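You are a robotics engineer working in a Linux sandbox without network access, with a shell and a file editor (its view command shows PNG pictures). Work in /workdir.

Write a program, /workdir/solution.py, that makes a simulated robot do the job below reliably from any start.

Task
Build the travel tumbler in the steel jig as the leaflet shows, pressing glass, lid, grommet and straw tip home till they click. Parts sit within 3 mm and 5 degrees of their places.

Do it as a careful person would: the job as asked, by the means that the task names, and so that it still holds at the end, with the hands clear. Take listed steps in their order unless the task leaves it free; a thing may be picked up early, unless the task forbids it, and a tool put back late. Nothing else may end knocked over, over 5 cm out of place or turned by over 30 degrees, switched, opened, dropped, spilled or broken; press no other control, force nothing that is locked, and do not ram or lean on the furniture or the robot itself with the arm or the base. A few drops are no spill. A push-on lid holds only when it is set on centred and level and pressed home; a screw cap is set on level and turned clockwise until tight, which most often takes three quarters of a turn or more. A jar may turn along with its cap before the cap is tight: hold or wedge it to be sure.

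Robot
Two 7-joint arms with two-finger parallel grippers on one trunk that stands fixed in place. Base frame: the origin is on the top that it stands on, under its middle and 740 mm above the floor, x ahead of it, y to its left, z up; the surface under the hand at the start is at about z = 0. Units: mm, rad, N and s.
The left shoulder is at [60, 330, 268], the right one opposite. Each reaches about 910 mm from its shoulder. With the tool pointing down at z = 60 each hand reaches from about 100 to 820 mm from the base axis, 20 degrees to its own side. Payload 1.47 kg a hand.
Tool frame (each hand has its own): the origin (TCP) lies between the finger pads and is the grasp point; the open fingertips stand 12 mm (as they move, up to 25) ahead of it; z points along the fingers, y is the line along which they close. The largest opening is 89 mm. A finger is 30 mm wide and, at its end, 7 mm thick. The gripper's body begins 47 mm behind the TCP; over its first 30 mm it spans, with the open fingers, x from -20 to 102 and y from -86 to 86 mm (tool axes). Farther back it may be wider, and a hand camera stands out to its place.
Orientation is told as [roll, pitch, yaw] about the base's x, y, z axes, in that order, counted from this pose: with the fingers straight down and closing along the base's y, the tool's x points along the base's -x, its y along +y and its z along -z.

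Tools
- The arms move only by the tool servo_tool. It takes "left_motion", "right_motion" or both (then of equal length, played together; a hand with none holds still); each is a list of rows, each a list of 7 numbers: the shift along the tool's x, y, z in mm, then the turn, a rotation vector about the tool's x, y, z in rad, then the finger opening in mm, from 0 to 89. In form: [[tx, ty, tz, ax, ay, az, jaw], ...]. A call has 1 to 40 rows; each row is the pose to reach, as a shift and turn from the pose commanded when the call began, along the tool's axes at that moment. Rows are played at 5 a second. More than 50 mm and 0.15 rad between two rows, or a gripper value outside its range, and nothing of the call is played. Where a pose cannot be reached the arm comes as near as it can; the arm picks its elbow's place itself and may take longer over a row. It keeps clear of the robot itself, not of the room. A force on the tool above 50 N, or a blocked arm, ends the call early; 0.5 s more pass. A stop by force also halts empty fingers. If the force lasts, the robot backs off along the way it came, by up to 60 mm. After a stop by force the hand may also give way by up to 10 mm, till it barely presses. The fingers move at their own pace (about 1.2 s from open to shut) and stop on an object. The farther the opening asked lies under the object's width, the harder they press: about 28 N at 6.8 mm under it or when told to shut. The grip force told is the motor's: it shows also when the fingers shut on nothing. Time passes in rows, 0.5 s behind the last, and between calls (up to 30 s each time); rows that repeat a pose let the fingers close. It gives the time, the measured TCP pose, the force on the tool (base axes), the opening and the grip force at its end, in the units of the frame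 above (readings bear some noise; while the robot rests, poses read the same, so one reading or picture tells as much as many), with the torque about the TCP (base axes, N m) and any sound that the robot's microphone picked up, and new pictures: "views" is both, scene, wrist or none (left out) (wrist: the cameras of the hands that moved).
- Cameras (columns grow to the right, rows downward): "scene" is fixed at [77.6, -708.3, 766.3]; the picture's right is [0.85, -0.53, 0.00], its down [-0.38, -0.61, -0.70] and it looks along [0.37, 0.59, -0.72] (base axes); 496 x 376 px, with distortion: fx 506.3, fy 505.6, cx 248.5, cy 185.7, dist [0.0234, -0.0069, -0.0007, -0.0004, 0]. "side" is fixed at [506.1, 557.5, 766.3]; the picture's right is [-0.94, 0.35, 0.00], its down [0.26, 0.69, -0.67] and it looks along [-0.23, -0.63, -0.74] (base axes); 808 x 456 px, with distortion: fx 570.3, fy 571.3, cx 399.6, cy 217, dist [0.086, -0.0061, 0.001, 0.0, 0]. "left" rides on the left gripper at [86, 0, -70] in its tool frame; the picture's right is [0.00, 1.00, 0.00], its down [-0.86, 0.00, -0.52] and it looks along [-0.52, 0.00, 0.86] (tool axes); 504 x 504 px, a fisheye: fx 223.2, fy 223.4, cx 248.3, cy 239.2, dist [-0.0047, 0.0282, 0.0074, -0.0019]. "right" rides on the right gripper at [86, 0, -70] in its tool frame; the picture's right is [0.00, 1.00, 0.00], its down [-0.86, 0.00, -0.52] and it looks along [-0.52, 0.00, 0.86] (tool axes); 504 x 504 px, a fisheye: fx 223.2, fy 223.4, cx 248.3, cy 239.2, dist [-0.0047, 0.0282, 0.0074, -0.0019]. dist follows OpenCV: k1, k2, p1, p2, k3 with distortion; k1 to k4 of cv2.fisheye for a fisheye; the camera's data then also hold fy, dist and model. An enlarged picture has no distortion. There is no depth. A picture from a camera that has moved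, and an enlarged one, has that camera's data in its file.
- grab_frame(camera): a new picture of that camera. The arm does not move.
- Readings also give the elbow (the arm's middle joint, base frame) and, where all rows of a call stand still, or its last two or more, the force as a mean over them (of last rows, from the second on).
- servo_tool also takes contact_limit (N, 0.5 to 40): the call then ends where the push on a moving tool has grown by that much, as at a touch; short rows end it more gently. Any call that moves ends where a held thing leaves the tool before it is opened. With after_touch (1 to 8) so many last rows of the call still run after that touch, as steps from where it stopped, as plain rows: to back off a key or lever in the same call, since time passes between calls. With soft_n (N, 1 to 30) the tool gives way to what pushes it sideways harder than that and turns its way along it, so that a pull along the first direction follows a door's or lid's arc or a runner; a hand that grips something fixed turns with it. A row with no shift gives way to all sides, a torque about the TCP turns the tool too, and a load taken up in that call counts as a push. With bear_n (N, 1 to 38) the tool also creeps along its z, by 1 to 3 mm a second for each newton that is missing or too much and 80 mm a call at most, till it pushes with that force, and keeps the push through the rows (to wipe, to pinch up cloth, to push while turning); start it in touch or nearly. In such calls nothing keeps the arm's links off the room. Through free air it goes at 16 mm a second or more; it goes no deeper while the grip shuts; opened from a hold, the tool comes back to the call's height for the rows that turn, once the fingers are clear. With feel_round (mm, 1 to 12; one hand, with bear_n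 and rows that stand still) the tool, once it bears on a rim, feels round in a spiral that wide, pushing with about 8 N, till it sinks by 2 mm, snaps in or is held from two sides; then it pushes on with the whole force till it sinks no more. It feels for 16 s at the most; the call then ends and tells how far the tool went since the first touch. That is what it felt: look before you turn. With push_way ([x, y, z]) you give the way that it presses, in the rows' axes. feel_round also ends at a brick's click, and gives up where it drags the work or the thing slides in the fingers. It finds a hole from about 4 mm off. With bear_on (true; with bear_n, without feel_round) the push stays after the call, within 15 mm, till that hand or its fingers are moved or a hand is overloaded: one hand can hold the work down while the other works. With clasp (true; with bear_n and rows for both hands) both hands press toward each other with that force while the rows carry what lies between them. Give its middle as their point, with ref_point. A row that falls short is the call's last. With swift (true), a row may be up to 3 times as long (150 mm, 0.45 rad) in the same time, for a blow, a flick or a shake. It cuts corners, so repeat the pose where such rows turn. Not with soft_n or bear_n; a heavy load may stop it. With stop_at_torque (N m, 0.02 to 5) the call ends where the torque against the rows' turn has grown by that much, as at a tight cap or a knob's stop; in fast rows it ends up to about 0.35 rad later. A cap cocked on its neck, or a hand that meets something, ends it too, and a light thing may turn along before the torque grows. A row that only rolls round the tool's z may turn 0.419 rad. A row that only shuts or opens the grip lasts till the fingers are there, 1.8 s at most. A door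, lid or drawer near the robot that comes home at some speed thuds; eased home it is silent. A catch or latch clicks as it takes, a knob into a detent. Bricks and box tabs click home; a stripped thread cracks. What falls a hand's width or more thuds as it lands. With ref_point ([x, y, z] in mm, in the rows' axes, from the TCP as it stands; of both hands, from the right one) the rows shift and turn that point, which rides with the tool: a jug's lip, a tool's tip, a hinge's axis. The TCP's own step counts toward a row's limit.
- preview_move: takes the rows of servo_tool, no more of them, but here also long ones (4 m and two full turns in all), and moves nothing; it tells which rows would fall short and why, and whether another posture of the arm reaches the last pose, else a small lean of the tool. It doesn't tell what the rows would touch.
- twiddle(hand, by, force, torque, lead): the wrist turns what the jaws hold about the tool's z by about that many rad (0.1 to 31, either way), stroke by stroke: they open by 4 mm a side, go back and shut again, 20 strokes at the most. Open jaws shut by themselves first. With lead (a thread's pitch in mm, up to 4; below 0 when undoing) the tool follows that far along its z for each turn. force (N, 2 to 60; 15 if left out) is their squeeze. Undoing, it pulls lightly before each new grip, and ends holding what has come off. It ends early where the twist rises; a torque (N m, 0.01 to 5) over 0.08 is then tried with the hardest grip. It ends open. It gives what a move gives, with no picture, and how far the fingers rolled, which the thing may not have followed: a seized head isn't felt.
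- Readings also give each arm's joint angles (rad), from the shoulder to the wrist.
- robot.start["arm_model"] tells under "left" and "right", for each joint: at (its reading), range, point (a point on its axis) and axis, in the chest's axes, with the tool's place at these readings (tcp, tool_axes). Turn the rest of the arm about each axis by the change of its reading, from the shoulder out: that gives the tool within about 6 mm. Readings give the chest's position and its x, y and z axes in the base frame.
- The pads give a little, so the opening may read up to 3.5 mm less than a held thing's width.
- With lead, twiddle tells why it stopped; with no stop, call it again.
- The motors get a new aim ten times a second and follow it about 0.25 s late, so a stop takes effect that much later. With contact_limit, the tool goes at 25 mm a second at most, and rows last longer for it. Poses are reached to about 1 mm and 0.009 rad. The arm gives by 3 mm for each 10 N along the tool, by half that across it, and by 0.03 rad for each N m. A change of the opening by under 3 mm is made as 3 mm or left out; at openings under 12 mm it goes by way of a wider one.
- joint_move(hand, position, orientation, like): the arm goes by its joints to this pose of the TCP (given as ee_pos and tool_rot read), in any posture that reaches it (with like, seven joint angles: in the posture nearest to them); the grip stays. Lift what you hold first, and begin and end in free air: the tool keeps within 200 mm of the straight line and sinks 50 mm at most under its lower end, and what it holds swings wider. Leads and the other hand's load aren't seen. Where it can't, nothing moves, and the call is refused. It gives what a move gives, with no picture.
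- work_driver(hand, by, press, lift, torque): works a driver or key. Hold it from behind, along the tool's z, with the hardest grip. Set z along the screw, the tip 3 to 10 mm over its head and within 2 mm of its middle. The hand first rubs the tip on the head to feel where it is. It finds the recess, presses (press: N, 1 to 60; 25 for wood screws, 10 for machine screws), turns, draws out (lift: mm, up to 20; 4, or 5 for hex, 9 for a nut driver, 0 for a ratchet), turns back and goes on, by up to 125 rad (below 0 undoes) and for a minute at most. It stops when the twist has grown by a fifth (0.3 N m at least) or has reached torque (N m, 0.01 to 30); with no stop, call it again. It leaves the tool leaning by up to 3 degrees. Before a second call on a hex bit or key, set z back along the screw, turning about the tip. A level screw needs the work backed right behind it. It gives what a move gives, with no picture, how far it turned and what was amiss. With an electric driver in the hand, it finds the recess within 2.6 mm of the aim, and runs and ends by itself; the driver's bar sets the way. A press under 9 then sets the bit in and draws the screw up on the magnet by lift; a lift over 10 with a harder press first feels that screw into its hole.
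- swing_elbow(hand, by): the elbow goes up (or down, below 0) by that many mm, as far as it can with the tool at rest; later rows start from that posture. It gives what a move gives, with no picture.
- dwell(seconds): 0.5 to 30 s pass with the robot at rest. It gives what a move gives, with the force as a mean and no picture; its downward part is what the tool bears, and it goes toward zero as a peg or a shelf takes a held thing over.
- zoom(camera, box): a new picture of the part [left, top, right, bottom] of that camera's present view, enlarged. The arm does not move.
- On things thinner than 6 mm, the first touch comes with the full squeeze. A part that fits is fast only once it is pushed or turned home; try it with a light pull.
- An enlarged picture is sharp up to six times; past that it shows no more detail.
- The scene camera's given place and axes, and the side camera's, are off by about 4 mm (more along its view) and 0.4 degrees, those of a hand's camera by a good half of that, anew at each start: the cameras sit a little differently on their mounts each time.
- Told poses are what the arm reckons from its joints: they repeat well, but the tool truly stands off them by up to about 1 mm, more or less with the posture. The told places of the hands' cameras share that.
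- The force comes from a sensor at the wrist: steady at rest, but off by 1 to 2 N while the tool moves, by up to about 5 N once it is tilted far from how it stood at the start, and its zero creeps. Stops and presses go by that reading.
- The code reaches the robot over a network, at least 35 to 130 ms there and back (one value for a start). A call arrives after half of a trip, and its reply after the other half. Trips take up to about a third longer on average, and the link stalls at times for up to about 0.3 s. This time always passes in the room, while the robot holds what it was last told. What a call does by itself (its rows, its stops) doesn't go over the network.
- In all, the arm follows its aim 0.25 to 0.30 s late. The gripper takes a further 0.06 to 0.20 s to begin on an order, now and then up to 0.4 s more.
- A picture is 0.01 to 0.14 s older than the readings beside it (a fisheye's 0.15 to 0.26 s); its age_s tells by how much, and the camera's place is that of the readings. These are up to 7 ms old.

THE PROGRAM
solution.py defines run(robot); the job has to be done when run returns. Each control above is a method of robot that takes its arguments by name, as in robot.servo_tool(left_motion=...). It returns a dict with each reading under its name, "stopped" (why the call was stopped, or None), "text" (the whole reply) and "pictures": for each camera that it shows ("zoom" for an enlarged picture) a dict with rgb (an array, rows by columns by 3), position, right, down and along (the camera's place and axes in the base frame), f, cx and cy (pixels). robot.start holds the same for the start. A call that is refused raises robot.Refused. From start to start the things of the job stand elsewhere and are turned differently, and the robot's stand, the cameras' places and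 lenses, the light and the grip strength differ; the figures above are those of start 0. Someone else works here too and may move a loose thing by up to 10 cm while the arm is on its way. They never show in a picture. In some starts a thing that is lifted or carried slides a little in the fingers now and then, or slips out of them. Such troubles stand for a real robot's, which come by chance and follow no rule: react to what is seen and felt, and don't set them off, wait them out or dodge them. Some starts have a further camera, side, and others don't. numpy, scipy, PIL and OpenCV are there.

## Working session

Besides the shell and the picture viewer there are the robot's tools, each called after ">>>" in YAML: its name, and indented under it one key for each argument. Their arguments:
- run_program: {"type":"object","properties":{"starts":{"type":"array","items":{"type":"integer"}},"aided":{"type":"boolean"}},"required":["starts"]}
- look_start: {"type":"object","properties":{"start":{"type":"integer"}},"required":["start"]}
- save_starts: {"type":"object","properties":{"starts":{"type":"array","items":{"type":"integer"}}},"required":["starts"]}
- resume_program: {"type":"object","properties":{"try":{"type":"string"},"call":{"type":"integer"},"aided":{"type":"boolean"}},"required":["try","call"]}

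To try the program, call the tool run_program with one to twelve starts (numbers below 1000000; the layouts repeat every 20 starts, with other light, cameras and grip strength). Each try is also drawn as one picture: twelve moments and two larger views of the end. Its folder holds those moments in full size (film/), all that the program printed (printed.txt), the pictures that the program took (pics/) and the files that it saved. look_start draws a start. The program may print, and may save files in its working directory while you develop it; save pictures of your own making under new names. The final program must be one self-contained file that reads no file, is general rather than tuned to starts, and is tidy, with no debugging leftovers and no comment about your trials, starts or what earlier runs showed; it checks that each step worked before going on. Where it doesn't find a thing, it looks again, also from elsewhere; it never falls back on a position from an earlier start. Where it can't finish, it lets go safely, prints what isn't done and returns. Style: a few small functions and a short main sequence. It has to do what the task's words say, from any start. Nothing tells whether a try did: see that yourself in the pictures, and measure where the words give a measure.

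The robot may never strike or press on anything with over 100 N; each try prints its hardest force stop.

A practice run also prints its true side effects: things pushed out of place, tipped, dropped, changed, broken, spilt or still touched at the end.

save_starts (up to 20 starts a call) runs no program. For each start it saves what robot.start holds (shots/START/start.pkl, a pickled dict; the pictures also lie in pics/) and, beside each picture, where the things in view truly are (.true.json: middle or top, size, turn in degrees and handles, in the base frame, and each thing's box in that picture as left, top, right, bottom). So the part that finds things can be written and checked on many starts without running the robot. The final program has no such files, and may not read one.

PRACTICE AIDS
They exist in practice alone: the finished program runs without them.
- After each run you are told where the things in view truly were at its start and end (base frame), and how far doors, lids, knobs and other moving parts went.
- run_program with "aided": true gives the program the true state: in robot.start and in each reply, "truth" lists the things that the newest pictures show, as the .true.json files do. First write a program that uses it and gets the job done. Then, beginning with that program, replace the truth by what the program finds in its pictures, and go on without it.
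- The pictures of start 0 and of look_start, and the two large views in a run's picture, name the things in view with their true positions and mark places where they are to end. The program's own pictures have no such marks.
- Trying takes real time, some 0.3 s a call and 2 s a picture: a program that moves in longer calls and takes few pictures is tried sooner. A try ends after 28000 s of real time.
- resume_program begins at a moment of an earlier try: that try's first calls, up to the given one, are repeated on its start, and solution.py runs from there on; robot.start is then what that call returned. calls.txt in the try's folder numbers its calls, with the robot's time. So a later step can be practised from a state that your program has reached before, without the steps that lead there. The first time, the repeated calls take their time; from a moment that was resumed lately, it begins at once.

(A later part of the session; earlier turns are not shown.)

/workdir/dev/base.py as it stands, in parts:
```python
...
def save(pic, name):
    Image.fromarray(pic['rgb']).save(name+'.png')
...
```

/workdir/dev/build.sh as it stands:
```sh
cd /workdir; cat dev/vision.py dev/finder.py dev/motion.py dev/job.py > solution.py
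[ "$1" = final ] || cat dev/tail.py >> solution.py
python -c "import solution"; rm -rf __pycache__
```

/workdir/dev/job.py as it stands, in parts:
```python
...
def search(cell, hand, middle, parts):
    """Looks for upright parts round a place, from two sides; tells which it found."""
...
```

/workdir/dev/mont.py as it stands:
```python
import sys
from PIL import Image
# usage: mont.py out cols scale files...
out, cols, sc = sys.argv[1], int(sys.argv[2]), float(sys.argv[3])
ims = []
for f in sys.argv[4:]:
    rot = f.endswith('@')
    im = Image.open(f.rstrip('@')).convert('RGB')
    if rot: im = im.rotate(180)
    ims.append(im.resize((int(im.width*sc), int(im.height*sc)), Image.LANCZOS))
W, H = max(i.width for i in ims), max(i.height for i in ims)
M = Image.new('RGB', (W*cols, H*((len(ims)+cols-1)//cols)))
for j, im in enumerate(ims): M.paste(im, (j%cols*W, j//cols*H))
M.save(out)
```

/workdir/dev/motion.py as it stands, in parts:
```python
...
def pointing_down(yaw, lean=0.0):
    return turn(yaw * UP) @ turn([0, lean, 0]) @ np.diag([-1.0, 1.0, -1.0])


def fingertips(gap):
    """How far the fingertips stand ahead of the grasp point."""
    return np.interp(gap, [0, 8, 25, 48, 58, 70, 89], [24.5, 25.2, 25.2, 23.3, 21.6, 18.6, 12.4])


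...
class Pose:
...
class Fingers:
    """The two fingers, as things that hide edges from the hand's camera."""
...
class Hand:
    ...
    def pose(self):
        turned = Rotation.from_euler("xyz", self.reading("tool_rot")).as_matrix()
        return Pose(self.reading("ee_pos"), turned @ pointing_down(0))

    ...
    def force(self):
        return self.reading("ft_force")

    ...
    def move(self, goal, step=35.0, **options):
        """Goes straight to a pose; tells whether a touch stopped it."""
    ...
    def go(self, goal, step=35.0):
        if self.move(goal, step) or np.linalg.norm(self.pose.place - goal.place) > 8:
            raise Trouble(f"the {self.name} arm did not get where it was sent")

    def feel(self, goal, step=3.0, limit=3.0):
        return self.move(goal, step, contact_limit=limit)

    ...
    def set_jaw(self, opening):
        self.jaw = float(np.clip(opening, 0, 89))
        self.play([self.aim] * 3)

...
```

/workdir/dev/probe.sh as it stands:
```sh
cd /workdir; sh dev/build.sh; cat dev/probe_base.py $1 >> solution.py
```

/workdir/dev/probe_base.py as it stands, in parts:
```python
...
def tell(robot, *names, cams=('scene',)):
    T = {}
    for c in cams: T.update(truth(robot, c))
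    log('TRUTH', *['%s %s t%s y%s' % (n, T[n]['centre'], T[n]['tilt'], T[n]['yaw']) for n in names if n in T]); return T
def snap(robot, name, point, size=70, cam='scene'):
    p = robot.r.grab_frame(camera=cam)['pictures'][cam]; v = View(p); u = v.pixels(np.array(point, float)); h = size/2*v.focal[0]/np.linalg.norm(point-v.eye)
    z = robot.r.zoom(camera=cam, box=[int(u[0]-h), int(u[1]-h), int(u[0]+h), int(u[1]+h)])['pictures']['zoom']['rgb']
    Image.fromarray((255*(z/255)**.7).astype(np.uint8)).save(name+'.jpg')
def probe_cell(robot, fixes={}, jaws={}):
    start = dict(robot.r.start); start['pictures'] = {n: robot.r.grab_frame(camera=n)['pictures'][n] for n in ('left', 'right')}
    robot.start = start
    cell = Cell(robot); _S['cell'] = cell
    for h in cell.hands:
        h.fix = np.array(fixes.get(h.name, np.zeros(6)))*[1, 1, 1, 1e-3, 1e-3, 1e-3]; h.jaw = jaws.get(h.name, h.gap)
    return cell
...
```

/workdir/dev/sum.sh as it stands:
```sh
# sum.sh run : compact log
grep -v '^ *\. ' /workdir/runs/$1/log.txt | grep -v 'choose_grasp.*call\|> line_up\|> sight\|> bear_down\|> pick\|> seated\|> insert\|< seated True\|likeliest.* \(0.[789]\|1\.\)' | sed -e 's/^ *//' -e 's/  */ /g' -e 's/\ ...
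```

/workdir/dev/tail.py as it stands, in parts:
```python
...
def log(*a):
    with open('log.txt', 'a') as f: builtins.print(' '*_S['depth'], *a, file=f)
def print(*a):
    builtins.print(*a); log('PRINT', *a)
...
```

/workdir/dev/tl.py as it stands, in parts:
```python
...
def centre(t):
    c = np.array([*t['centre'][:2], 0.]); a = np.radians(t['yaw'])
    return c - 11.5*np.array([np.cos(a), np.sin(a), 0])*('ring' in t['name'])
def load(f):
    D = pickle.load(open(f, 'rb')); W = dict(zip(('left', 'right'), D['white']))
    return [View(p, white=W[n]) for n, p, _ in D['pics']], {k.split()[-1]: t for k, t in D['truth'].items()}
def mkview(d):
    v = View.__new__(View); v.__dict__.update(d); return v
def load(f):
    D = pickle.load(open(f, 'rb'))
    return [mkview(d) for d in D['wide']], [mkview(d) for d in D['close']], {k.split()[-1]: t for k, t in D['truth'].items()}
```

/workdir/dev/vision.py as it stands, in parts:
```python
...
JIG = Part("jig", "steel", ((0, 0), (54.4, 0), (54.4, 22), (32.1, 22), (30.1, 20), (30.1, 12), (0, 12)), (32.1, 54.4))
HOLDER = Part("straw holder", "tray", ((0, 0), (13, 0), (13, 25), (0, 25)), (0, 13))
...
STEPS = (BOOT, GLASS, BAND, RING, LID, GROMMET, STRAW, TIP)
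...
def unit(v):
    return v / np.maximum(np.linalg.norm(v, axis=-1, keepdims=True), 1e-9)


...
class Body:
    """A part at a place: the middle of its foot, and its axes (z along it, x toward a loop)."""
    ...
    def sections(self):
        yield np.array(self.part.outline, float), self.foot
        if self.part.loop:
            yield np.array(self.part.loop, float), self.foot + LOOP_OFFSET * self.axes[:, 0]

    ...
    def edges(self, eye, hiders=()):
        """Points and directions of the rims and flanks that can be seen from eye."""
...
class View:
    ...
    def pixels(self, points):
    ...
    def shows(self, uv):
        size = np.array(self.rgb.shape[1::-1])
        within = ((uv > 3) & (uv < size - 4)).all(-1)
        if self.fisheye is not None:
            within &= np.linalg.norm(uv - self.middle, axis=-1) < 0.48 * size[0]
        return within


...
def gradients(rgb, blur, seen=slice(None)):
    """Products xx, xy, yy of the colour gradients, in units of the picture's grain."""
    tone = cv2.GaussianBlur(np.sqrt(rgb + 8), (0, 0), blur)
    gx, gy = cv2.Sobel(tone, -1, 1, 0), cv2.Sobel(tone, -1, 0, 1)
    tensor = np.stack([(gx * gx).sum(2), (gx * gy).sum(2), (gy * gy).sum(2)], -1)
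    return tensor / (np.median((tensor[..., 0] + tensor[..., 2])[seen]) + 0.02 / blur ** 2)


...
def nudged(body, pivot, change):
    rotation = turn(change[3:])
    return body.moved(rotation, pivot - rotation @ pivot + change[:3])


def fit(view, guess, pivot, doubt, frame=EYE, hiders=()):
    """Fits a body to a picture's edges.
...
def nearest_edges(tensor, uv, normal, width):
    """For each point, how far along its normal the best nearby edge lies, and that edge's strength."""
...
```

View /workdir/tmp/m.png

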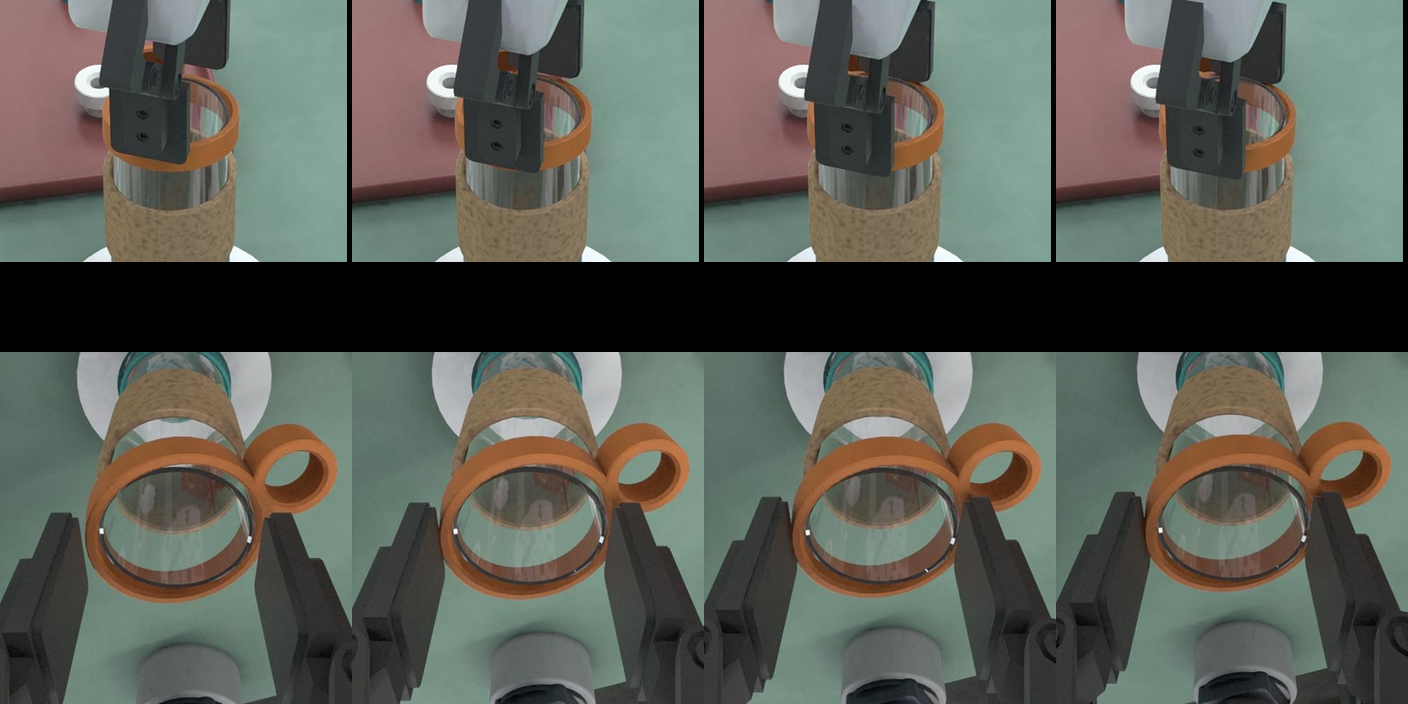

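```bash
cd /workdir; cat > dev/snaps.py <<'E'
import sys, re
for r in sys.argv[1:]:
    out=[]; cur=None; prev=0; mode=''
    for l in open(r+'/log.txt'):
        m=re.search(r'> (insert|push_home) \w+ (.*) call', l)
        if m: mode=m.group(1)[0]; cur=m.group(2).split()[-1]
        m=re.search(r'F \[.*, (.*?)\] gap (\S+) (\S+)(.*)', l)
        if m:
            f=float(m.group(1))
            if 'heard' in m.group(4): out.append('%s/%s %s %.0f>%.0f g%s'%(cur,mode,re.search(r'heard: ([^|]*)',m.group(4)).group(1).strip(),prev,f,m.group(2)))
            prev=f
    print(r.split('/')[-1], '; '.join(out))
E
python dev/snaps.py runs/016_*; for s in 5 9; do echo == $s; sh dev/sum.sh 016_start$s | grep -v 'fit jig.*#[0-5][0-9]$\|search\|calibrate\|choose' | grep -i 'ring\|straw\|!\|push\|grommet' | cut -c1-140; done
```

```text
016_start0 
016_start1 glass/p snap 15>15 g43.7
016_start3 glass/i snap 16>18 g48.3
016_start4 glass/i snap 19>17 g48.0
016_start5 glass/i snap 17>19 g48.5; lid/i snap 18>18 g54.7; grommet/p snap 20>22 g0.0; tip/i snap 6>6 g14.8
016_start9 glass/p snap 15>17 g38.4; lid/p snap 17>19 g0.0; grommet/p snap 25>28 g0.0; tip/i snap 7>7 g14.8
== 5
> install left carry ring call 113
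fit carry ring m0.67 mid [307.5 301.6 10.8] moved [0.5 -1.4 -0.2] tilt [-0. -0.1] head 145 ERR [0.1 1.2 -0.2] T 0 145.0 #117
fit carry ring m0.61 mid [338.6 60.9 175.3] moved [-0.5 1.2 -0.3] tilt [-0.1 0.6] head -88 ERR [-0. 1.4 -0.7] T 0 -88.0 #124
fit carry ring m0.52 mid [361.6 48.4 121.4] moved [0.1 -0.7 -0.6] tilt [1.4 -0.3] head -93 ERR [-1.2 1. -0.6] T 0 -94.0 #133
> install right grommet call 162
fit grommet m0.87 mid [285.6 -160.7 13.9] moved [-0.4 -1.7 -0.6] tilt [0. 0.] ERR [0.6 -0.7 -1.1] T 0 87.0 #166
fit grommet m0.73 mid [363.9 35.7 197.3] moved [-0.1 -0.8 -0.5] tilt [0.1 -1.1] ERR [0.9 -0.3 -0.7] T 0 90.0 #173
> push_home right grommet call 189
fit grommet m0.89 mid [362.9 47.9 164.] moved [0.3 0.6 0.5] tilt [-0.1 1.8] ERR [0.9 -0.1 0.] T 0 90.0 #204
> install right straw call 204
fit straw m0.90 mid [391.5 -257.6 102.3] moved [0.5 -2.6 -0.2] tilt [-0.1 0.3] ERR [0.5 -0.6 -0.7] T 0 87.0 #208
fit straw m0.87 mid [408.6 102.3 295.2] moved [-0.1 -0.2 0.4] tilt [0.1 -0.2] ERR [0.6 -0.7 0.2] T 0 86.0 #215
fit grommet m0.82 mid [362.8 47.5 163.3] moved [-0.2 -0.4 -0.7] tilt [-0.1 1.8] ERR [0.8 -0.5 -0.7] T 0 90.0 #215
fit straw m0.92 mid [362.3 47.3 117.9] moved [-0.5 -0.5 0.4] tilt [0.2 0.6] ERR [1.3 -1.7 -0.1] T 0 85.0 #223
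> install right straw tip call 223
fit straw tip m0.94 mid [281. -252.6 20.4] moved [-1. -3.6 -0.6] tilt [-0. 0.2] ERR [0. -0.6 -0.6] T 0 87.0 #227
fit straw tip m0.84 mid [364. 40.7 255.8] moved [0.3 -0.5 -0.3] tilt [-0.6 0.6] ERR [1. -0.3 -0.2] T 1 87.0 #234
fit straw m0.86 mid [362.7 48.2 117.8] moved [0.4 0.9 -0.1] tilt [0.2 -0.1] ERR [1.7 -0.8 -0.2] T 0 85.0 #234
fit straw tip m0.90 mid [362.7 47.6 220.2] moved [-0.3 -0.5 1.2] tilt [0.1 0.2] ERR [0.7 -0.4 0.2] T 0 87.0 #249
== 9
! pick Trouble the fingers missed the boot
> push_home left glass call 112
> install left carry ring call 143
fit carry ring m0.67 mid [259.7 229.6 10.9] moved [1.7 1.6 -0.1] tilt [-0.1 -0.1] head 149 ERR [-0.2 1.5 -0.1] T 0 149.0 #147
! pick Trouble the fingers met something beside the carry ring
PRINT Trying again: the fingers met something beside the carry ring
fit carry ring m0.68 mid [294.6 231.9 10.8] moved [-0.4 1.9 -0.2] tilt [0. -0.2] head 147 ERR [-0. 1.1 -0.2] T 0 147.0 #161
fit carry ring m0.65 mid [270.6 -93.9 176.9] moved [0.6 0.2 0.2] tilt [-0.8 0.5] head -91 ERR [0.4 0.6 -0.1] T 1 -91.0 #168
fit carry ring m0.71 mid [295.4 -92.4 122.4] moved [-0.5 0.3 0.4] tilt [0.8 0.2] head -90 ERR [0.4 1.1 0.4] T 0 -90.0 #175
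> push_home right lid call 202
> install right grommet call 215
fit grommet m0.81 mid [237.8 -295.5 13.9] moved [-0.2 1.5 -0.6] tilt [-0.1 -0.] ERR [-0.2 -0.5 -1.1] T 0 96.0 #219
fit grommet m0.94 mid [296.7 -104.5 197.] moved [0.1 -0.6 -0.3] tilt [-0.1 -0.6] ERR [0.7 -1.5 -1.] T 0 169.0 #226
> push_home right grommet call 237
fit grommet m0.94 mid [295.9 -93.1 163.7] moved [-0.1 0.1 0.2] tilt [-0.3 1.8] ERR [-0.1 -1.1 -0.3] T 0 173.0 #253
> install right straw call 253
fit straw m0.90 mid [356.9 -376.9 102.4] moved [1.9 1.1 -0.1] tilt [-0.1 0.4] ERR [-0.1 -1.9 -0.6] T 0 96.0 #257
fit straw m0.89 mid [340.9 -37.8 296.] moved [-0.4 0.2 -0.3] tilt [-0.1 -0.7] ERR [-0.1 -0.8 -1.] T 1 101.0 #264
fit grommet m0.80 mid [295.5 -93.2 163.] moved [-0.4 -0.2 -0.7] tilt [-0.3 1.8] ERR [-0.5 -1.2 -1.] T 0 173.0 #264
fit straw m0.86 mid [295.8 -90.1 117.3] moved [0.4 2.8 -0.2] tilt [0. -1.3] ERR [-0.2 1.9 -0.7] T 0 101.0 #272
> install right straw tip call 272
fit straw tip m0.95 mid [247.3 -387.5 20.7] moved [0.3 -1.5 -0.3] tilt [0. 0.2] ERR [0.3 -1.5 -0.3] T 0 96.0 #276
fit straw tip m0.91 mid [296.4 -100.6 255.7] moved [-0.3 -0.8 -0.5] tilt [-0.2 -0.2] ERR [0.4 -1.6 -1.3] T 0 85.0 #283
fit straw m0.84 mid [296. -90. 117.3] moved [0.2 0.2 0.] tilt [-0.1 -1.6] ERR [0. 2. -0.7] T 0 101.0 #283
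fit straw tip m0.95 mid [295.5 -93.1 219.8] moved [-0.4 -0.4 0.8] tilt [-0.3 -0.] ERR [0.5 -0.1 0.8] T 1 85.0 #298
```

```bash
cd /workdir; cat > dev/q2.py <<'E'
def probe(robot):
    cell = probe_cell(robot); h = cell.hands[0]
    c = np.array([285.7, -122.6, 140])
    gap = 62; h.set_jaw(gap)
    ax = pointing_down(np.radians(180)); loop = np.array([0, -1., 0])
    def at(z, r): return Pose(np.r_[c[:2], z+fingertips(gap)] + loop*(gap/2-r), ax)
    for r, zs in ((21.5, (143,)), (25.5, (143, 138, 133, 125))):
        h.go(at(156, r))
        for z in zs:
            t = h.feel(at(z, r), 2.2, 2.5); tell(robot, 'ring', 'glass', cams=('left',))
            snap(robot, 'b%d_%d' % (r, z), c, 110, 'left')
            if t: break
        h.go(at(h.pose.place[2]-fingertips(gap)+1, r+2))
        h.go(at(156, r+2))
    tell(robot, 'ring', 'glass', cams=('left',))
E
sh dev/probe.sh dev/q2.py
```

```text
(no output)
```

>>> resume_program:
  try: "016_start4"
  call: 190
  aided: true

```text
start 4: the program ran to its end; ended at 386 s after 18 calls; force stops 0; side effects: none; picture: runs/018_start4/film.png
truly, at the start (base frame, mm): steel jig middle [286.0, -123.0, 11.0], turned -170.0 degrees; silicone boot middle [288.0, 133.0, 19.0], turned 84.0 degrees; cork band middle [397.0, 122.0, 26.0], turned 84.0 degrees; carry ring middle [297.0, 226.0, 11.0], turned 144.0 degrees; long steel straw middle [406.0, -378.0, 103.0], turned 91.0 degrees; slim tumbler glass middle [407.0, 215.0, 70.0], turned 84.0 degrees; tumbler lid middle [405.0, -286.0, 19.0], turned 91.0 degrees; straw grommet middle [295.0, -287.0, 15.0], turned 91.0 degrees; straw tip middle [296.0, -379.0, 21.0], turned 91.0 degrees; tumbler leaflet middle [605.0, -32.0, 133.0], turned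 -88.0 degrees; tea towel middle [490.0, -599.0, 23.0], its own corners [[623.0, -512.0, 22.0], [606.0, -596.0, 1.0], [393.0, -636.0, 1.0], [514.0, -572.0, 45.0]], 24% lying open; red body tray middle [347.0, 174.0, 7.0], turned -96.0 degrees; red lid tray middle [351.0, -334.0, 15.0], turned -89.0 degrees
truly, at the end (base frame, mm): steel jig middle [286.0, -123.0, 11.0], turned -170.0 degrees; silicone boot middle [286.0, -124.0, 26.0], turned 70.0 degrees; cork band middle [287.0, -123.0, 95.0], turned 84.0 degrees; carry ring middle [286.0, -135.0, 140.0], turned -91.0 degrees; long steel straw middle [406.0, -378.0, 103.0], turned 91.0 degrees; slim tumbler glass middle [286.0, -124.0, 81.0], turned 83.0 degrees; tumbler lid middle [405.0, -286.0, 19.0], turned 91.0 degrees; straw grommet middle [295.0, -287.0, 15.0], turned 91.0 degrees; straw tip middle [296.0, -379.0, 21.0], turned 91.0 degrees; red lid tray middle [351.0, -334.0, 15.0], turned -89.0 degrees; tumbler leaflet middle [605.0, -32.0, 133.0], turned -88.0 degrees; red body tray middle [347.0, 174.0, 7.0], turned -96.0 degrees; tea towel middle [490.0, -599.0, 23.0], its own corners [[623.0, -512.0, 22.0], [606.0, -596.0, 1.0], [393.0, -636.0, 1.0], [514.0, -572.0, 45.0]], 24% lying open
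```

```bash
cd /workdir; R=$(ls -d runs/* | tail -1); cut -c1-150 $R/log.txt; python dev/mont.py tmp/m.png 5 0.55 $(ls -tr $R/b2*.jpg)
```

```text
 . l 3 t376 [296.6, -102.9, 201.4] [ -1.   -0.3 154.1] F [-0.1, -0.7, 0.0] gap 62.5 0.1 
 . l 5 t377 [285.5, -131.5, 176.4] [ -0.1   0.  180. ] F [-0.3, -0.3, 0.4] gap 62.5 0.1 
 . l 7 t379 [285.8, -131.8, 171.8] [  0.    0.  179.9] F [-0.3, -0.2, 0.4] gap 62.5 0.0 stopped in row 4 (left hand)
 TRUTH ring [286.0, -135.0, 139.0] t8 y-90.0 glass [286.0, -124.0, 81.0] t0 y83.0
 . l 2 t380 [286.0, -130.5, 173.2] [  0.    0.  179.9] F [0.1, -0.6, 0.1] gap 62.5 0.0 
 . l 2 t381 [285.6, -129.9, 176.2] [  0.    0.  179.9] F [0.1, -0.6, 0.1] gap 62.5 0.0 
 . l 2 t382 [286.0, -128.0, 176.2] [  0.    0.  179.9] F [-0.3, -0.4, 0.5] gap 62.5 0.0 
 . l 7 t384 [285.5, -128.3, 168.5] [ -0.1   0.  179.9] F [-0.2, -0.2, 0.4] gap 62.5 0.1 stopped in row 6 (left hand)
 TRUTH ring [286.0, -135.0, 140.0] t9 y-91.0 glass [286.0, -124.0, 81.0] t0 y83.0
 . l 2 t385 [285.6, -126.3, 169.6] [  0.    0.  179.9] F [-0.2, 0.0, 0.2] gap 62.5 0.1 
 . l 2 t386 [285.3, -126.2, 177.3] [  0.    0.  179.9] F [0.0, -0.3, 0.4] gap 62.5 0.0 
 TRUTH ring [286.0, -135.0, 140.0] t9 y-91.0 glass [286.0, -124.0, 81.0] t0 y83.0
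```

View /workdir/tmp/m.png

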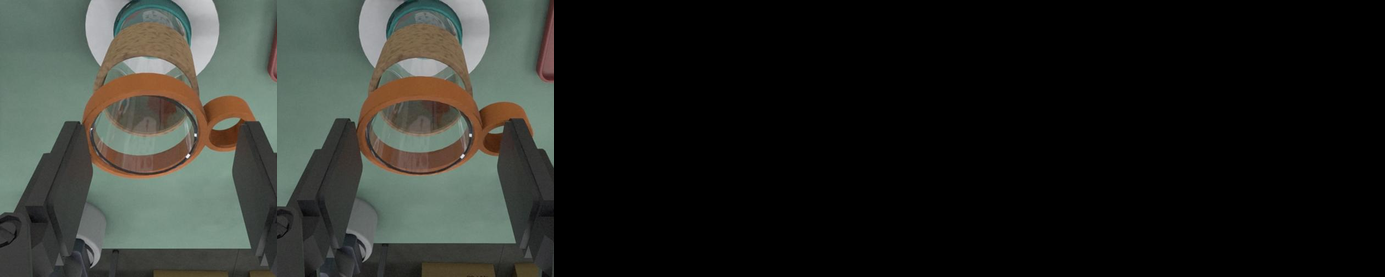

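```bash
cd /workdir; cat > dev/q2.py <<'E'
def probe(robot):
    cell = probe_cell(robot); h = cell.hands[0]
    c = np.array([285.7, -122.6, 140])
    gap = 62; h.set_jaw(gap)
    ax = pointing_down(np.radians(180)); loop = np.array([0, -1., 0])
    def at(z, r): return Pose(np.r_[c[:2], z+fingertips(gap)] + loop*(gap/2-r), ax)
    h.go(at(156, 21.5))
    snap(robot, 'b0', c, 90, 'left')
    for z in (152, 150.5, 149, 147.5, 146, 144.5):
        h.move(at(z, 21.5), 1); tell(robot, 'ring', 'glass', cams=('left',))
        if z in (149, 146, 144.5): snap(robot, 'b%d' % z, c, 90, 'left')
        if h.force[2] > 12: break
    h.go(at(156, 21.5)); tell(robot, 'ring', 'glass', cams=('left',))
    h.go(at(156, 25.5))
    for z in (148, 145, 143, 141, 138, 135, 132, 129, 127):
        h.move(at(z, 25.5), 1); tell(robot, 'ring', 'glass', cams=('left',))
        if h.force[2] > 6: break
    snap(robot, 'bend', c, 90, 'left')
E
sh dev/probe.sh dev/q2.py
```

```text
(no output)
```

>>> resume_program:
  try: "016_start4"
  call: 190
  aided: true

```text
start 4: the program ran to its end; ended at 404 s after 47 calls; force stops 0; side effects: tumbler loop is still touched; picture: runs/019_start4/film.png
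truly, at the start (base frame, mm): steel jig middle [286.0, -123.0, 11.0], turned -170.0 degrees; silicone boot middle [288.0, 133.0, 19.0], turned 84.0 degrees; cork band middle [397.0, 122.0, 26.0], turned 84.0 degrees; carry ring middle [297.0, 226.0, 11.0], turned 144.0 degrees; long steel straw middle [406.0, -378.0, 103.0], turned 91.0 degrees; slim tumbler glass middle [407.0, 215.0, 70.0], turned 84.0 degrees; tumbler lid middle [405.0, -286.0, 19.0], turned 91.0 degrees; straw grommet middle [295.0, -287.0, 15.0], turned 91.0 degrees; straw tip middle [296.0, -379.0, 21.0], turned 91.0 degrees; tumbler leaflet middle [605.0, -32.0, 133.0], turned -88.0 degrees; tea towel middle [490.0, -599.0, 23.0], its own corners [[623.0, -512.0, 22.0], [606.0, -596.0, 1.0], [393.0, -636.0, 1.0], [514.0, -572.0, 45.0]], 24% lying open; red body tray middle [347.0, 174.0, 7.0], turned -96.0 degrees; red lid tray middle [351.0, -334.0, 15.0], turned -89.0 degrees
truly, at the end (base frame, mm): steel jig middle [286.0, -123.0, 11.0], turned -170.0 degrees; silicone boot middle [286.0, -124.0, 26.0], turned 70.0 degrees; cork band middle [286.0, -124.0, 95.0], turned 86.0 degrees; carry ring middle [286.0, -135.0, 122.0], turned -89.0 degrees; long steel straw middle [406.0, -378.0, 103.0], turned 91.0 degrees; slim tumbler glass middle [286.0, -124.0, 81.0], turned 84.0 degrees; tumbler lid middle [405.0, -286.0, 19.0], turned 91.0 degrees; straw grommet middle [295.0, -287.0, 15.0], turned 91.0 degrees; straw tip middle [296.0, -379.0, 21.0], turned 91.0 degrees; red lid tray middle [351.0, -334.0, 15.0], turned -89.0 degrees; tumbler leaflet middle [605.0, -32.0, 133.0], turned -88.0 degrees; red body tray middle [347.0, 174.0, 7.0], turned -96.0 degrees; tea towel middle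 [490.0, -599.0, 23.0], its own corners [[623.0, -512.0, 22.0], [606.0, -596.0, 1.0], [393.0, -636.0, 1.0], [514.0, -572.0, 45.0]], 24% lying open
```

```bash
cd /workdir; R=$(ls -d runs/* | tail -1); cut -c1-150 $R/log.txt; python dev/mont.py tmp/m.png 3 0.9 $(ls -tr $R/b*.jpg)
```

```text
 . l 3 t376 [296.6, -102.9, 201.4] [ -1.   -0.3 154.1] F [-0.1, -0.7, 0.0] gap 62.5 0.1 
 . l 5 t377 [285.5, -131.5, 176.4] [ -0.1   0.  180. ] F [-0.3, -0.3, 0.4] gap 62.5 0.1 
 . l 5 t379 [285.9, -131.9, 173.0] [  0.    0.  179.9] F [-0.2, -0.3, 0.5] gap 62.5 0.0 
 TRUTH ring [286.0, -135.0, 140.0] t9 y-89.0 glass [286.0, -124.0, 81.0] t0 y83.0
 . l 3 t380 [286.2, -131.9, 171.5] [ -0.1   0.  179.9] F [-0.1, -0.2, 1.1] gap 62.5 0.2 
 TRUTH ring [286.0, -135.0, 140.0] t8 y-89.0 glass [286.0, -124.0, 81.0] t0 y83.0
 . l 3 t382 [286.3, -131.9, 169.8] [ -0.1   0.1 179.9] F [0.0, 0.2, 2.0] gap 62.5 0.5 
 TRUTH ring [286.0, -135.0, 139.0] t8 y-90.0 glass [286.0, -124.0, 81.0] t0 y83.0
 . l 3 t383 [285.7, -132.7, 167.9] [ -0.1   0.1 179.9] F [0.4, 0.5, 2.2] gap 62.5 0.6 
 TRUTH ring [285.0, -136.0, 140.0] t8 y-91.0 glass [286.0, -124.0, 81.0] t1 y84.0
 . l 3 t384 [285.8, -132.4, 167.5] [ -0.1   0.1 179.9] F [0.4, 0.6, 2.7] gap 62.5 0.5 
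 TRUTH ring [285.0, -136.0, 139.0] t8 y-91.0 glass [286.0, -124.0, 81.0] t0 y84.0
 . l 3 t386 [285.8, -132.2, 166.4] [ -0.1   0.2 179.9] F [0.5, 0.4, 4.3] gap 62.7 0.2 
 TRUTH ring [285.0, -136.0, 139.0] t7 y-91.0 glass [286.0, -124.0, 81.0] t0 y84.0
 . l 2 t387 [284.9, -131.8, 175.5] [ -0.1   0.  179.9] F [0.0, -0.2, 0.6] gap 62.5 0.0 
 TRUTH ring [286.0, -135.0, 122.0] t0 y-88.0 glass [286.0, -124.0, 81.0] t0 y84.0
 . l 2 t388 [285.3, -128.2, 176.3] [  0.    0.  179.9] F [-0.1, -0.2, 0.4] gap 62.5 0.0 
 . l 9 t391 [285.9, -128.9, 168.4] [  0.    0.  179.9] F [-0.2, -0.2, 0.5] gap 62.5 0.0 
 TRUTH ring [286.0, -135.0, 122.0] t0 y-88.0 glass [286.0, -124.0, 81.0] t0 y84.0
 . l 4 t392 [286.1, -127.6, 165.3] [  0.    0.  179.9] F [-0.4, 0.0, 0.2] gap 62.5 0.0 
 TRUTH ring [286.0, -135.0, 122.0] t0 y-88.0 glass [286.0, -124.0, 81.0] t0 y84.0
 . l 3 t394 [286.2, -127.6, 164.1] [  0.    0.  179.9] F [-0.3, -0.3, 0.4] gap 62.5 0.1 
 TRUTH ring [286.0, -135.0, 122.0] t0 y-88.0 glass [286.0, -124.0, 81.0] t0 y84.0
 . l 4 t395 [285.4, -128.5, 161.9] [  0.    0.  179.9] F [-0.1, -0.5, 0.1] gap 62.5 0.0 
 TRUTH ring [286.0, -135.0, 122.0] t0 y-88.0 glass [286.0, -124.0, 81.0] t0 y84.0
 . l 5 t397 [285.7, -127.9, 158.6] [  0.    0.  179.9] F [-0.3, 0.1, 0.6] gap 62.5 0.0 
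 TRUTH ring [286.0, -135.0, 122.0] t0 y-88.0 glass [286.0, -124.0, 81.0] t0 y84.0
 . l 5 t399 [285.8, -128.1, 155.2] [  0.    0.  179.9] F [0.0, -0.6, 0.3] gap 62.5 0.0 
 TRUTH ring [286.0, -135.0, 122.0] t0 y-88.0 glass [286.0, -124.0, 81.0] t0 y84.0
 . l 4 t400 [286.0, -128.1, 152.0] [ -0.1   0.  179.9] F [0.2, -0.5, 0.1] gap 62.5 0.0 
 TRUTH ring [286.0, -135.0, 122.0] t0 y-88.0 glass [286.0, -124.0, 81.0] t0 y84.0
 . l 4 t402 [285.8, -128.2, 150.1] [  0.    0.  179.9] F [-0.1, -0.6, 0.1] gap 62.5 0.0 
 TRUTH ring [286.0, -135.0, 122.0] t0 y-88.0 glass [286.0, -124.0, 81.0] t0 y84.0
 . l 4 t403 [284.9, -128.4, 148.8] [  0.    0.1 179.9] F [-0.6, 0.2, 3.0] gap 62.5 0.1 
 TRUTH ring [286.0, -135.0, 122.0] t0 y-89.0 glass [286.0, -124.0, 81.0] t0 y84.0
```

View /workdir/tmp/m.png

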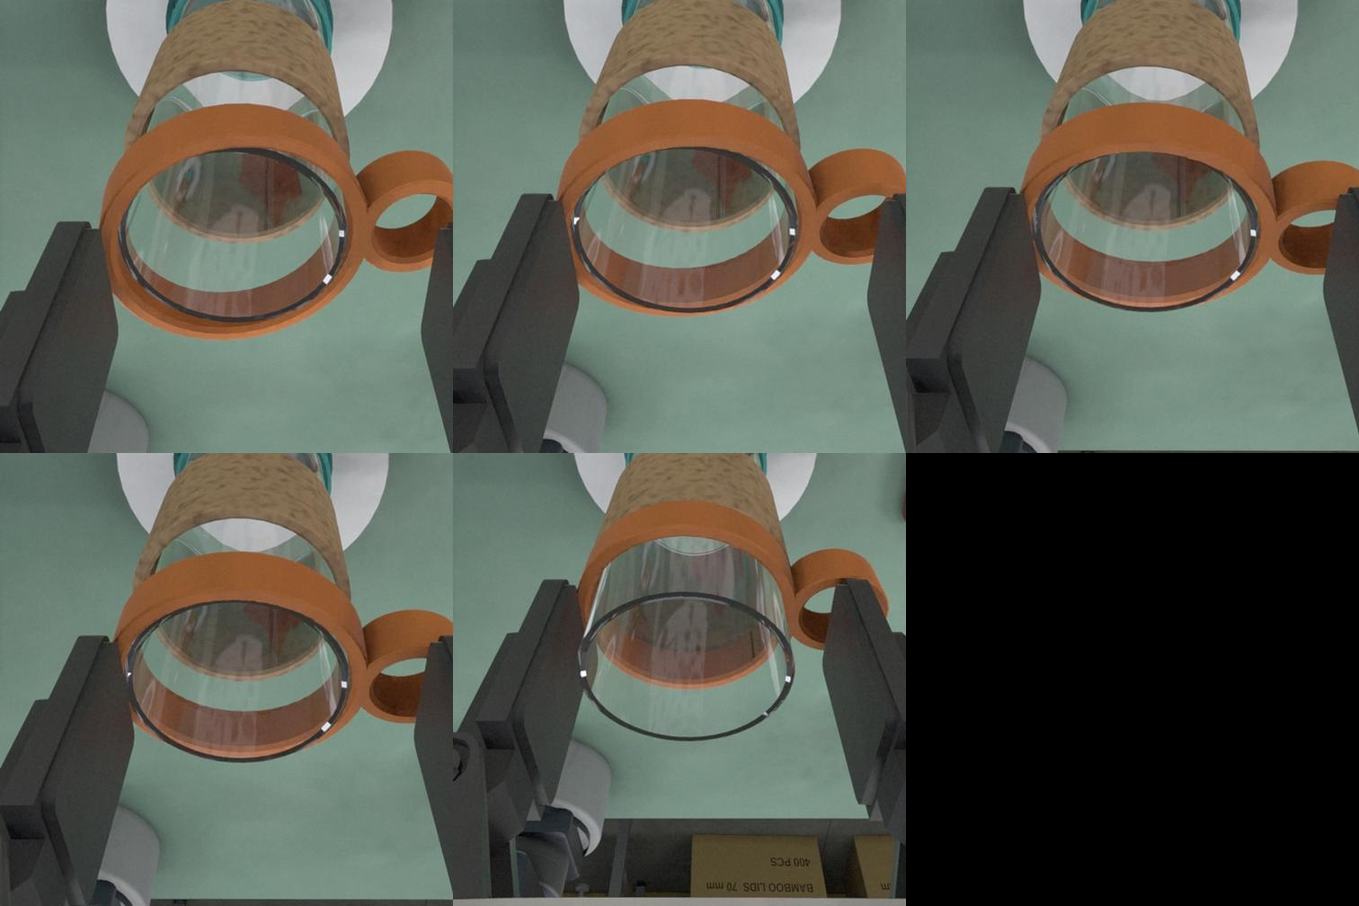

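```bash
cd /workdir; python -c "
from PIL import Image
a=Image.open('start0/pics/000_scene.png'); print(a.size); a.resize((a.width*2,a.height*2),Image.LANCZOS).save('tmp/m.png')"; ls tmp | head -50; ls pics | head
```

```text
(496, 376)
a.png
b.png
m.png
m_left0.png
m_left1.png
m_right0.png
m_right1.png
m_scene0.png
m_scene1.png
```

View /workdir/tmp/m.png

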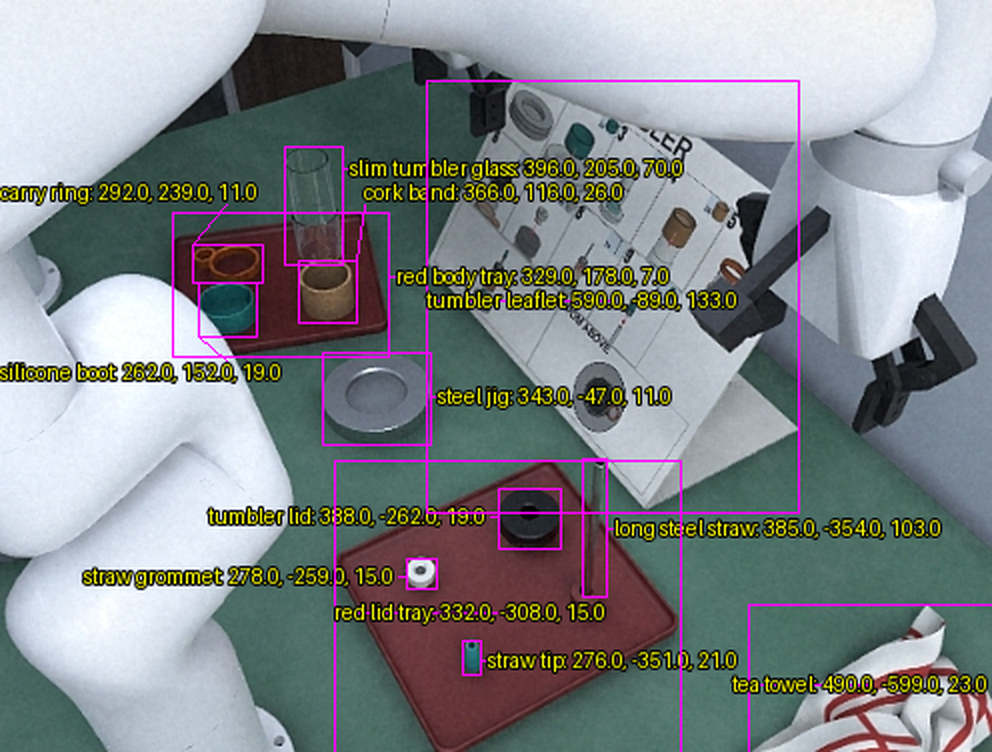

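```bash
cd /workdir; cat >> dev/tl.py <<'E'
BYNAME = {p.name: p for p in (JIG, HOLDER)+STEPS}
def loadfit(f):
    D = pickle.load(open(f, 'rb')); v = mkview(D['view']); v.rgb = v.rgb.astype(np.float32)
    H = [Fingers(Pose(h[1], h[2]), h[3]) if h[0] == 'F' else Body(BYNAME[h[0]], h[1], h[2]) for h in D['hiders']]
    g = Body(BYNAME[D['guess'][0]], *D['guess'][1:]); r = Body(g.part, *D['result'])
    return v, g, r, H, D
E
cat > dev/t_hand.py <<'E'
exec(open('/workdir/dev/tl.py').read())
rng = np.random.default_rng(0)
def wide(v, g, pivot, frame, H):
    ring = bool(g.part.loop)
    doubt = np.array([2.5, 0.6, 3.5, 0.05 if ring else 0.012, 0.06, 0.04*ring])
    return fit(v, g, pivot, doubt, frame, H)
if len(sys.argv) > 2: exec(open(sys.argv[2]).read())
res = {}
for f in sorted(glob.glob(sys.argv[1])):
    if pickle.load(open(f, 'rb'))['doubt'][1] != 0.6: continue
    v, g, r, H, D = loadfit(f)
    if r.match < 0.47 or (D['truth'] and np.linalg.norm(r.at(r.part.height/2)[:2]-centre(D['truth'])[:2]) > 3): continue
    F = D['frame']; ring = bool(g.part.loop)
    for k in range(4):
        ch = np.r_[F @ [rng.uniform(-3, 3), 0, -rng.uniform(-1, min(10, g.part.grip_depth-1))], F @ [rng.uniform(-.14, .14)*ring, rng.uniform(-.17, .17)*min(1, 60/g.part.height), rng.uniform(-.08, .08)*ring]]
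        g2 = nudged(r, D['pivot'], ch); t = time.time()
        b = wide(v, g2, D['pivot']+ch[:3], F, H)
        e = max(np.linalg.norm(b.foot-r.foot), np.linalg.norm(b.top-r.top))
        res.setdefault(g.part.name, []).append((e, b.match, r.match, time.time()-t))
for n, a in res.items():
    a = np.array(a); ok = a[:, 0] < 0.8
    print('%-10s n %d ok %d  err med %.2f  m ref %.2f  t %.1f  bad:' % (n, len(a), ok.sum(), np.median(a[:, 0]), a[:, 2].mean(), a[:, 3].mean()), ' '.join('%.1f/%.2f' % (e, m) for e, m, *_ in a[~ok]))
E
python dev/t_hand.py 'runs/01[56]_*/fit*.pkl'
```

```text
boot       n 28 ok 28  err med 0.06  m ref 0.57  t 0.3  bad: 
glass      n 24 ok 24  err med 0.04  m ref 0.80  t 0.3  bad: 
cork band  n 20 ok 20  err med 0.02  m ref 0.70  t 0.3  bad: 
carry ring n 16 ok 16  err med 0.08  m ref 0.62  t 0.4  bad: 
lid        n 12 ok 12  err med 0.04  m ref 0.86  t 0.1  bad: 
grommet    n 12 ok 12  err med 0.08  m ref 0.80  t 0.1  bad: 
straw      n 16 ok 13  err med 0.48  m ref 0.87  t 0.1  bad: 1.2/0.91 0.8/0.92 9.4/0.55
straw tip  n 12 ok 12  err med 0.09  m ref 0.86  t 0.1  bad: 
```

```bash
cd /workdir; cat > dev/t_edges.py <<'E'
exec(open('/workdir/dev/tl.py').read())
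from collections import defaultdict
S = defaultdict(list); N = defaultdict(list)
for f in sorted(glob.glob(sys.argv[1])):
    v, g, r, H, D = loadfit(f)
    if r.match < 0.47: continue
    if len(sys.argv) > 2 and g.part.name.split()[-1] not in sys.argv[2:]: continue
    r = fit(v, r, D['pivot'], D['doubt'], D['frame'], H); N[g.part.name].append(r.match)
    P, W = r.edges(v.eye, H); sh = v.shows(v.pixels(P)); P, W = P[sh], W[sh]
    uv = v.pixels(P); al = unit(v.pixels(P+.1*W)-uv); nr = al[:, ::-1]*[1, -1]
    scale = v.focal[0]/np.linalg.norm(D['pivot']-v.eye)
    off, st = nearest_edges(gradients(v.rgb, max(.1*scale, 1)), uv, nr, max(.5*scale, 1.5))
    q = (P-r.foot) @ np.linalg.inv(r.axes).T
    for si, (o, foot) in enumerate(r.sections()):
        q = (P-foot) @ np.linalg.inv(r.axes).T; rr = np.hypot(q[:, 0], q[:, 1])
        rad = unit(q*[1, 1, 0]) @ r.axes.T
        A = np.stack([((v.pixels(P+.01*d)-uv)/.01*nr).sum(1) for d in (rad, r.axes[:, 2]+0*P)], 1)
        for k, (r0, z0) in enumerate(o):
            m = (np.abs(rr-r0) < .02) & (np.abs(q[:, 2]-z0) < .02)
            if m.any(): S[g.part.name, si, r0, z0].append(np.c_[A[m]/scale, off[m]/scale, st[m], (st[m] > .42) & (np.abs(off[m]) < max(.25*scale, 1))])
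for n in N: print(n, len(N[n]), 'match mean %.2f min %.2f' % (np.mean(N[n]), np.min(N[n])))
for k in sorted(S):
    a = np.vstack(S[k]); g = a[a[:, 3] > .42]
    x = least_squares(lambda x: np.r_[g[:, :2] @ x-g[:, 2], .3*x], [0, 0], loss='cauchy', f_scale=.15).x if len(g) > 10 else np.zeros(2)
    print(k, 'pts/fit %.0f strong %.2f conf %.2f  dr %.2f dz %.2f' % (len(a)/len(N[k[0]]), len(g)/len(a), a[:, 4].mean(), *x))
E
python dev/t_edges.py 'runs/01[56]_*/fit*.pkl' | sed 's/np.float64//g'
```

```text
jig 77 match mean 0.77 min 0.62
boot 33 match mean 0.67 min 0.49
glass 33 match mean 0.85 min 0.71
cork band 15 match mean 0.83 min 0.63
carry ring 13 match mean 0.64 min 0.54
lid 12 match mean 0.88 min 0.84
grommet 15 match mean 0.84 min 0.74
straw 15 match mean 0.87 min 0.52
straw tip 9 match mean 0.91 min 0.83
('boot', 0, (26.9), (4.0)) pts/fit 38 strong 0.37 conf 0.17  dr 0.09 dz 0.77
('boot', 0, (26.9), (26.6)) pts/fit 76 strong 1.00 conf 0.95  dr 0.01 dz 0.13
('boot', 0, (27.0), (0.0)) pts/fit 0 strong 1.00 conf 1.00  dr 0.00 dz 0.00
('boot', 0, (28.2), (28.0)) pts/fit 75 strong 0.79 conf 0.54  dr -0.08 dz 0.16
('boot', 0, (29.45), (2.5)) pts/fit 26 strong 0.94 conf 0.84  dr 0.12 dz 0.50
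('boot', 0, (29.45), (28.0)) pts/fit 73 strong 0.97 conf 0.66  dr 0.11 dz -0.45
('carry ring', 0, (24.8), (1.0)) pts/fit 22 strong 0.99 conf 0.92  dr 0.08 dz -0.03
('carry ring', 0, (24.8), (11.0)) pts/fit 53 strong 0.99 conf 0.88  dr 0.06 dz -0.04
('carry ring', 0, (25.9), (0.0)) pts/fit 4 strong 1.00 conf 0.88  dr -1.00 dz 0.94
('carry ring', 0, (25.9), (12.0)) pts/fit 56 strong 0.86 conf 0.58  dr -0.13 dz 0.27
('carry ring', 0, (28.45), (0.0)) pts/fit 29 strong 1.00 conf 0.63  dr 0.04 dz 0.67
('carry ring', 0, (28.45), (12.0)) pts/fit 57 strong 0.88 conf 0.65  dr 0.01 dz -0.33
('carry ring', 1, (8.5), (1.0)) pts/fit 12 strong 0.95 conf 0.45  dr 0.35 dz -0.05
('carry ring', 1, (8.5), (11.0)) pts/fit 32 strong 0.90 conf 0.37  dr 0.32 dz -0.12
('carry ring', 1, (9.5), (0.0)) pts/fit 5 strong 1.00 conf 0.72  dr 0.15 dz 0.11
('carry ring', 1, (9.5), (12.0)) pts/fit 32 strong 0.90 conf 0.50  dr 0.13 dz 0.10
('carry ring', 1, (12.7), (0.0)) pts/fit 13 strong 0.97 conf 0.93  dr -0.00 dz 0.02
('carry ring', 1, (12.7), (12.0)) pts/fit 37 strong 0.90 conf 0.49  dr 0.08 dz -0.37
('cork band', 0, (24.8), (1.0)) pts/fit 18 strong 0.93 conf 0.91  dr -0.01 dz 0.09
('cork band', 0, (24.8), (41.0)) pts/fit 61 strong 0.98 conf 0.95  dr 0.03 dz 0.05
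('cork band', 0, (25.9), (0.0)) pts/fit 6 strong 0.96 conf 0.94  dr -0.50 dz 0.47
('cork band', 0, (25.9), (42.0)) pts/fit 65 strong 0.76 conf 0.61  dr -0.09 dz 0.18
('cork band', 0, (28.45), (0.0)) pts/fit 34 strong 1.00 conf 0.94  dr 0.07 dz 0.55
('cork band', 0, (28.45), (42.0)) pts/fit 64 strong 0.94 conf 0.68  dr 0.05 dz -0.37
('glass', 0, (22.35), (4.0)) pts/fit 6 strong 0.62 conf 0.12  dr 4.64 dz -13.56
('glass', 0, (22.35), (130.0)) pts/fit 59 strong 0.97 conf 0.91  dr 0.09 dz -0.02
('glass', 0, (24.25), (58.0)) pts/fit 21 strong 0.99 conf 0.96  dr 0.18 dz 0.55
('glass', 0, (24.25), (130.0)) pts/fit 61 strong 0.98 conf 0.91  dr -0.08 dz -0.05
('glass', 0, (26.5), (2.5)) pts/fit 15 strong 0.96 conf 0.85  dr 0.12 dz 0.30
('glass', 0, (26.5), (58.0)) pts/fit 28 strong 0.99 conf 0.78  dr -0.08 dz 0.67
('grommet', 0, (4.55), (0.0)) pts/fit 3 strong 0.59 conf 0.37  dr 0.44 dz -2.58
('grommet', 0, (4.55), (17.0)) pts/fit 29 strong 0.96 conf 0.94  dr -0.04 dz 0.10
('grommet', 0, (6.4), (19.0)) pts/fit 29 strong 0.74 conf 0.67  dr -0.04 dz 0.01
('grommet', 0, (7.0), (0.0)) pts/fit 1 strong 1.00 conf 1.00  dr 0.08 dz 0.09
('grommet', 0, (8.2), (1.2)) pts/fit 5 strong 0.89 conf 0.71  dr 0.16 dz 0.54
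('grommet', 0, (12.45), (10.0)) pts/fit 16 strong 0.96 conf 0.88  dr -0.01 dz 0.00
('grommet', 0, (12.45), (19.0)) pts/fit 31 strong 0.98 conf 0.86  dr 0.03 dz -0.21
('jig', 0, (30.1), (12.0)) pts/fit 47 strong 0.69 conf 0.35  dr 0.22 dz -0.34
('jig', 0, (30.1), (20.0)) pts/fit 78 strong 0.91 conf 0.88  dr -0.03 dz -0.02
('jig', 0, (32.1), (22.0)) pts/fit 78 strong 0.95 conf 0.95  dr -0.08 dz 0.08
('jig', 0, (54.4), (0.0)) pts/fit 25 strong 0.56 conf 0.28  dr -0.00 dz -1.45
('jig', 0, (54.4), (22.0)) pts/fit 78 strong 1.00 conf 0.89  dr 0.08 dz -0.11
('lid', 0, (8.45), (0.0)) pts/fit 3 strong 0.94 conf 0.89  dr 0.02 dz -0.21
('lid', 0, (8.45), (26.0)) pts/fit 31 strong 0.98 conf 0.80  dr 0.04 dz -0.12
('lid', 0, (9.5), (27.0)) pts/fit 30 strong 0.99 conf 0.99  dr -0.07 dz 0.03
('lid', 0, (26.5), (27.0)) pts/fit 71 strong 0.91 conf 0.86  dr 0.01 dz 0.00
('lid', 0, (27.45), (9.0)) pts/fit 34 strong 0.98 conf 0.91  dr 0.05 dz 0.43
('lid', 0, (27.45), (26.0)) pts/fit 70 strong 0.92 conf 0.87  dr 0.04 dz -0.02
('straw', 0, (3.3), (195.0)) pts/fit 28 strong 1.00 conf 0.96  dr 0.05 dz 0.00
('straw', 0, (4.0), (0.0)) pts/fit 7 strong 0.91 conf 0.89  dr -0.07 dz -0.33
('straw', 0, (4.0), (194.5)) pts/fit 26 strong 0.93 conf 0.78  dr -0.05 dz -0.01
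('straw tip', 0, (2.95), (32.0)) pts/fit 32 strong 1.00 conf 1.00  dr -0.04 dz 0.00
('straw tip', 0, (4.5), (32.0)) pts/fit 32 strong 1.00 conf 0.98  dr 0.00 dz -0.03
('straw tip', 0, (7.5), (0.0)) pts/fit 15 strong 1.00 conf 1.00  dr 0.03 dz 0.10
('straw tip', 0, (7.5), (11.0)) pts/fit 17 strong 0.86 conf 0.83  dr 0.07 dz 0.17
```

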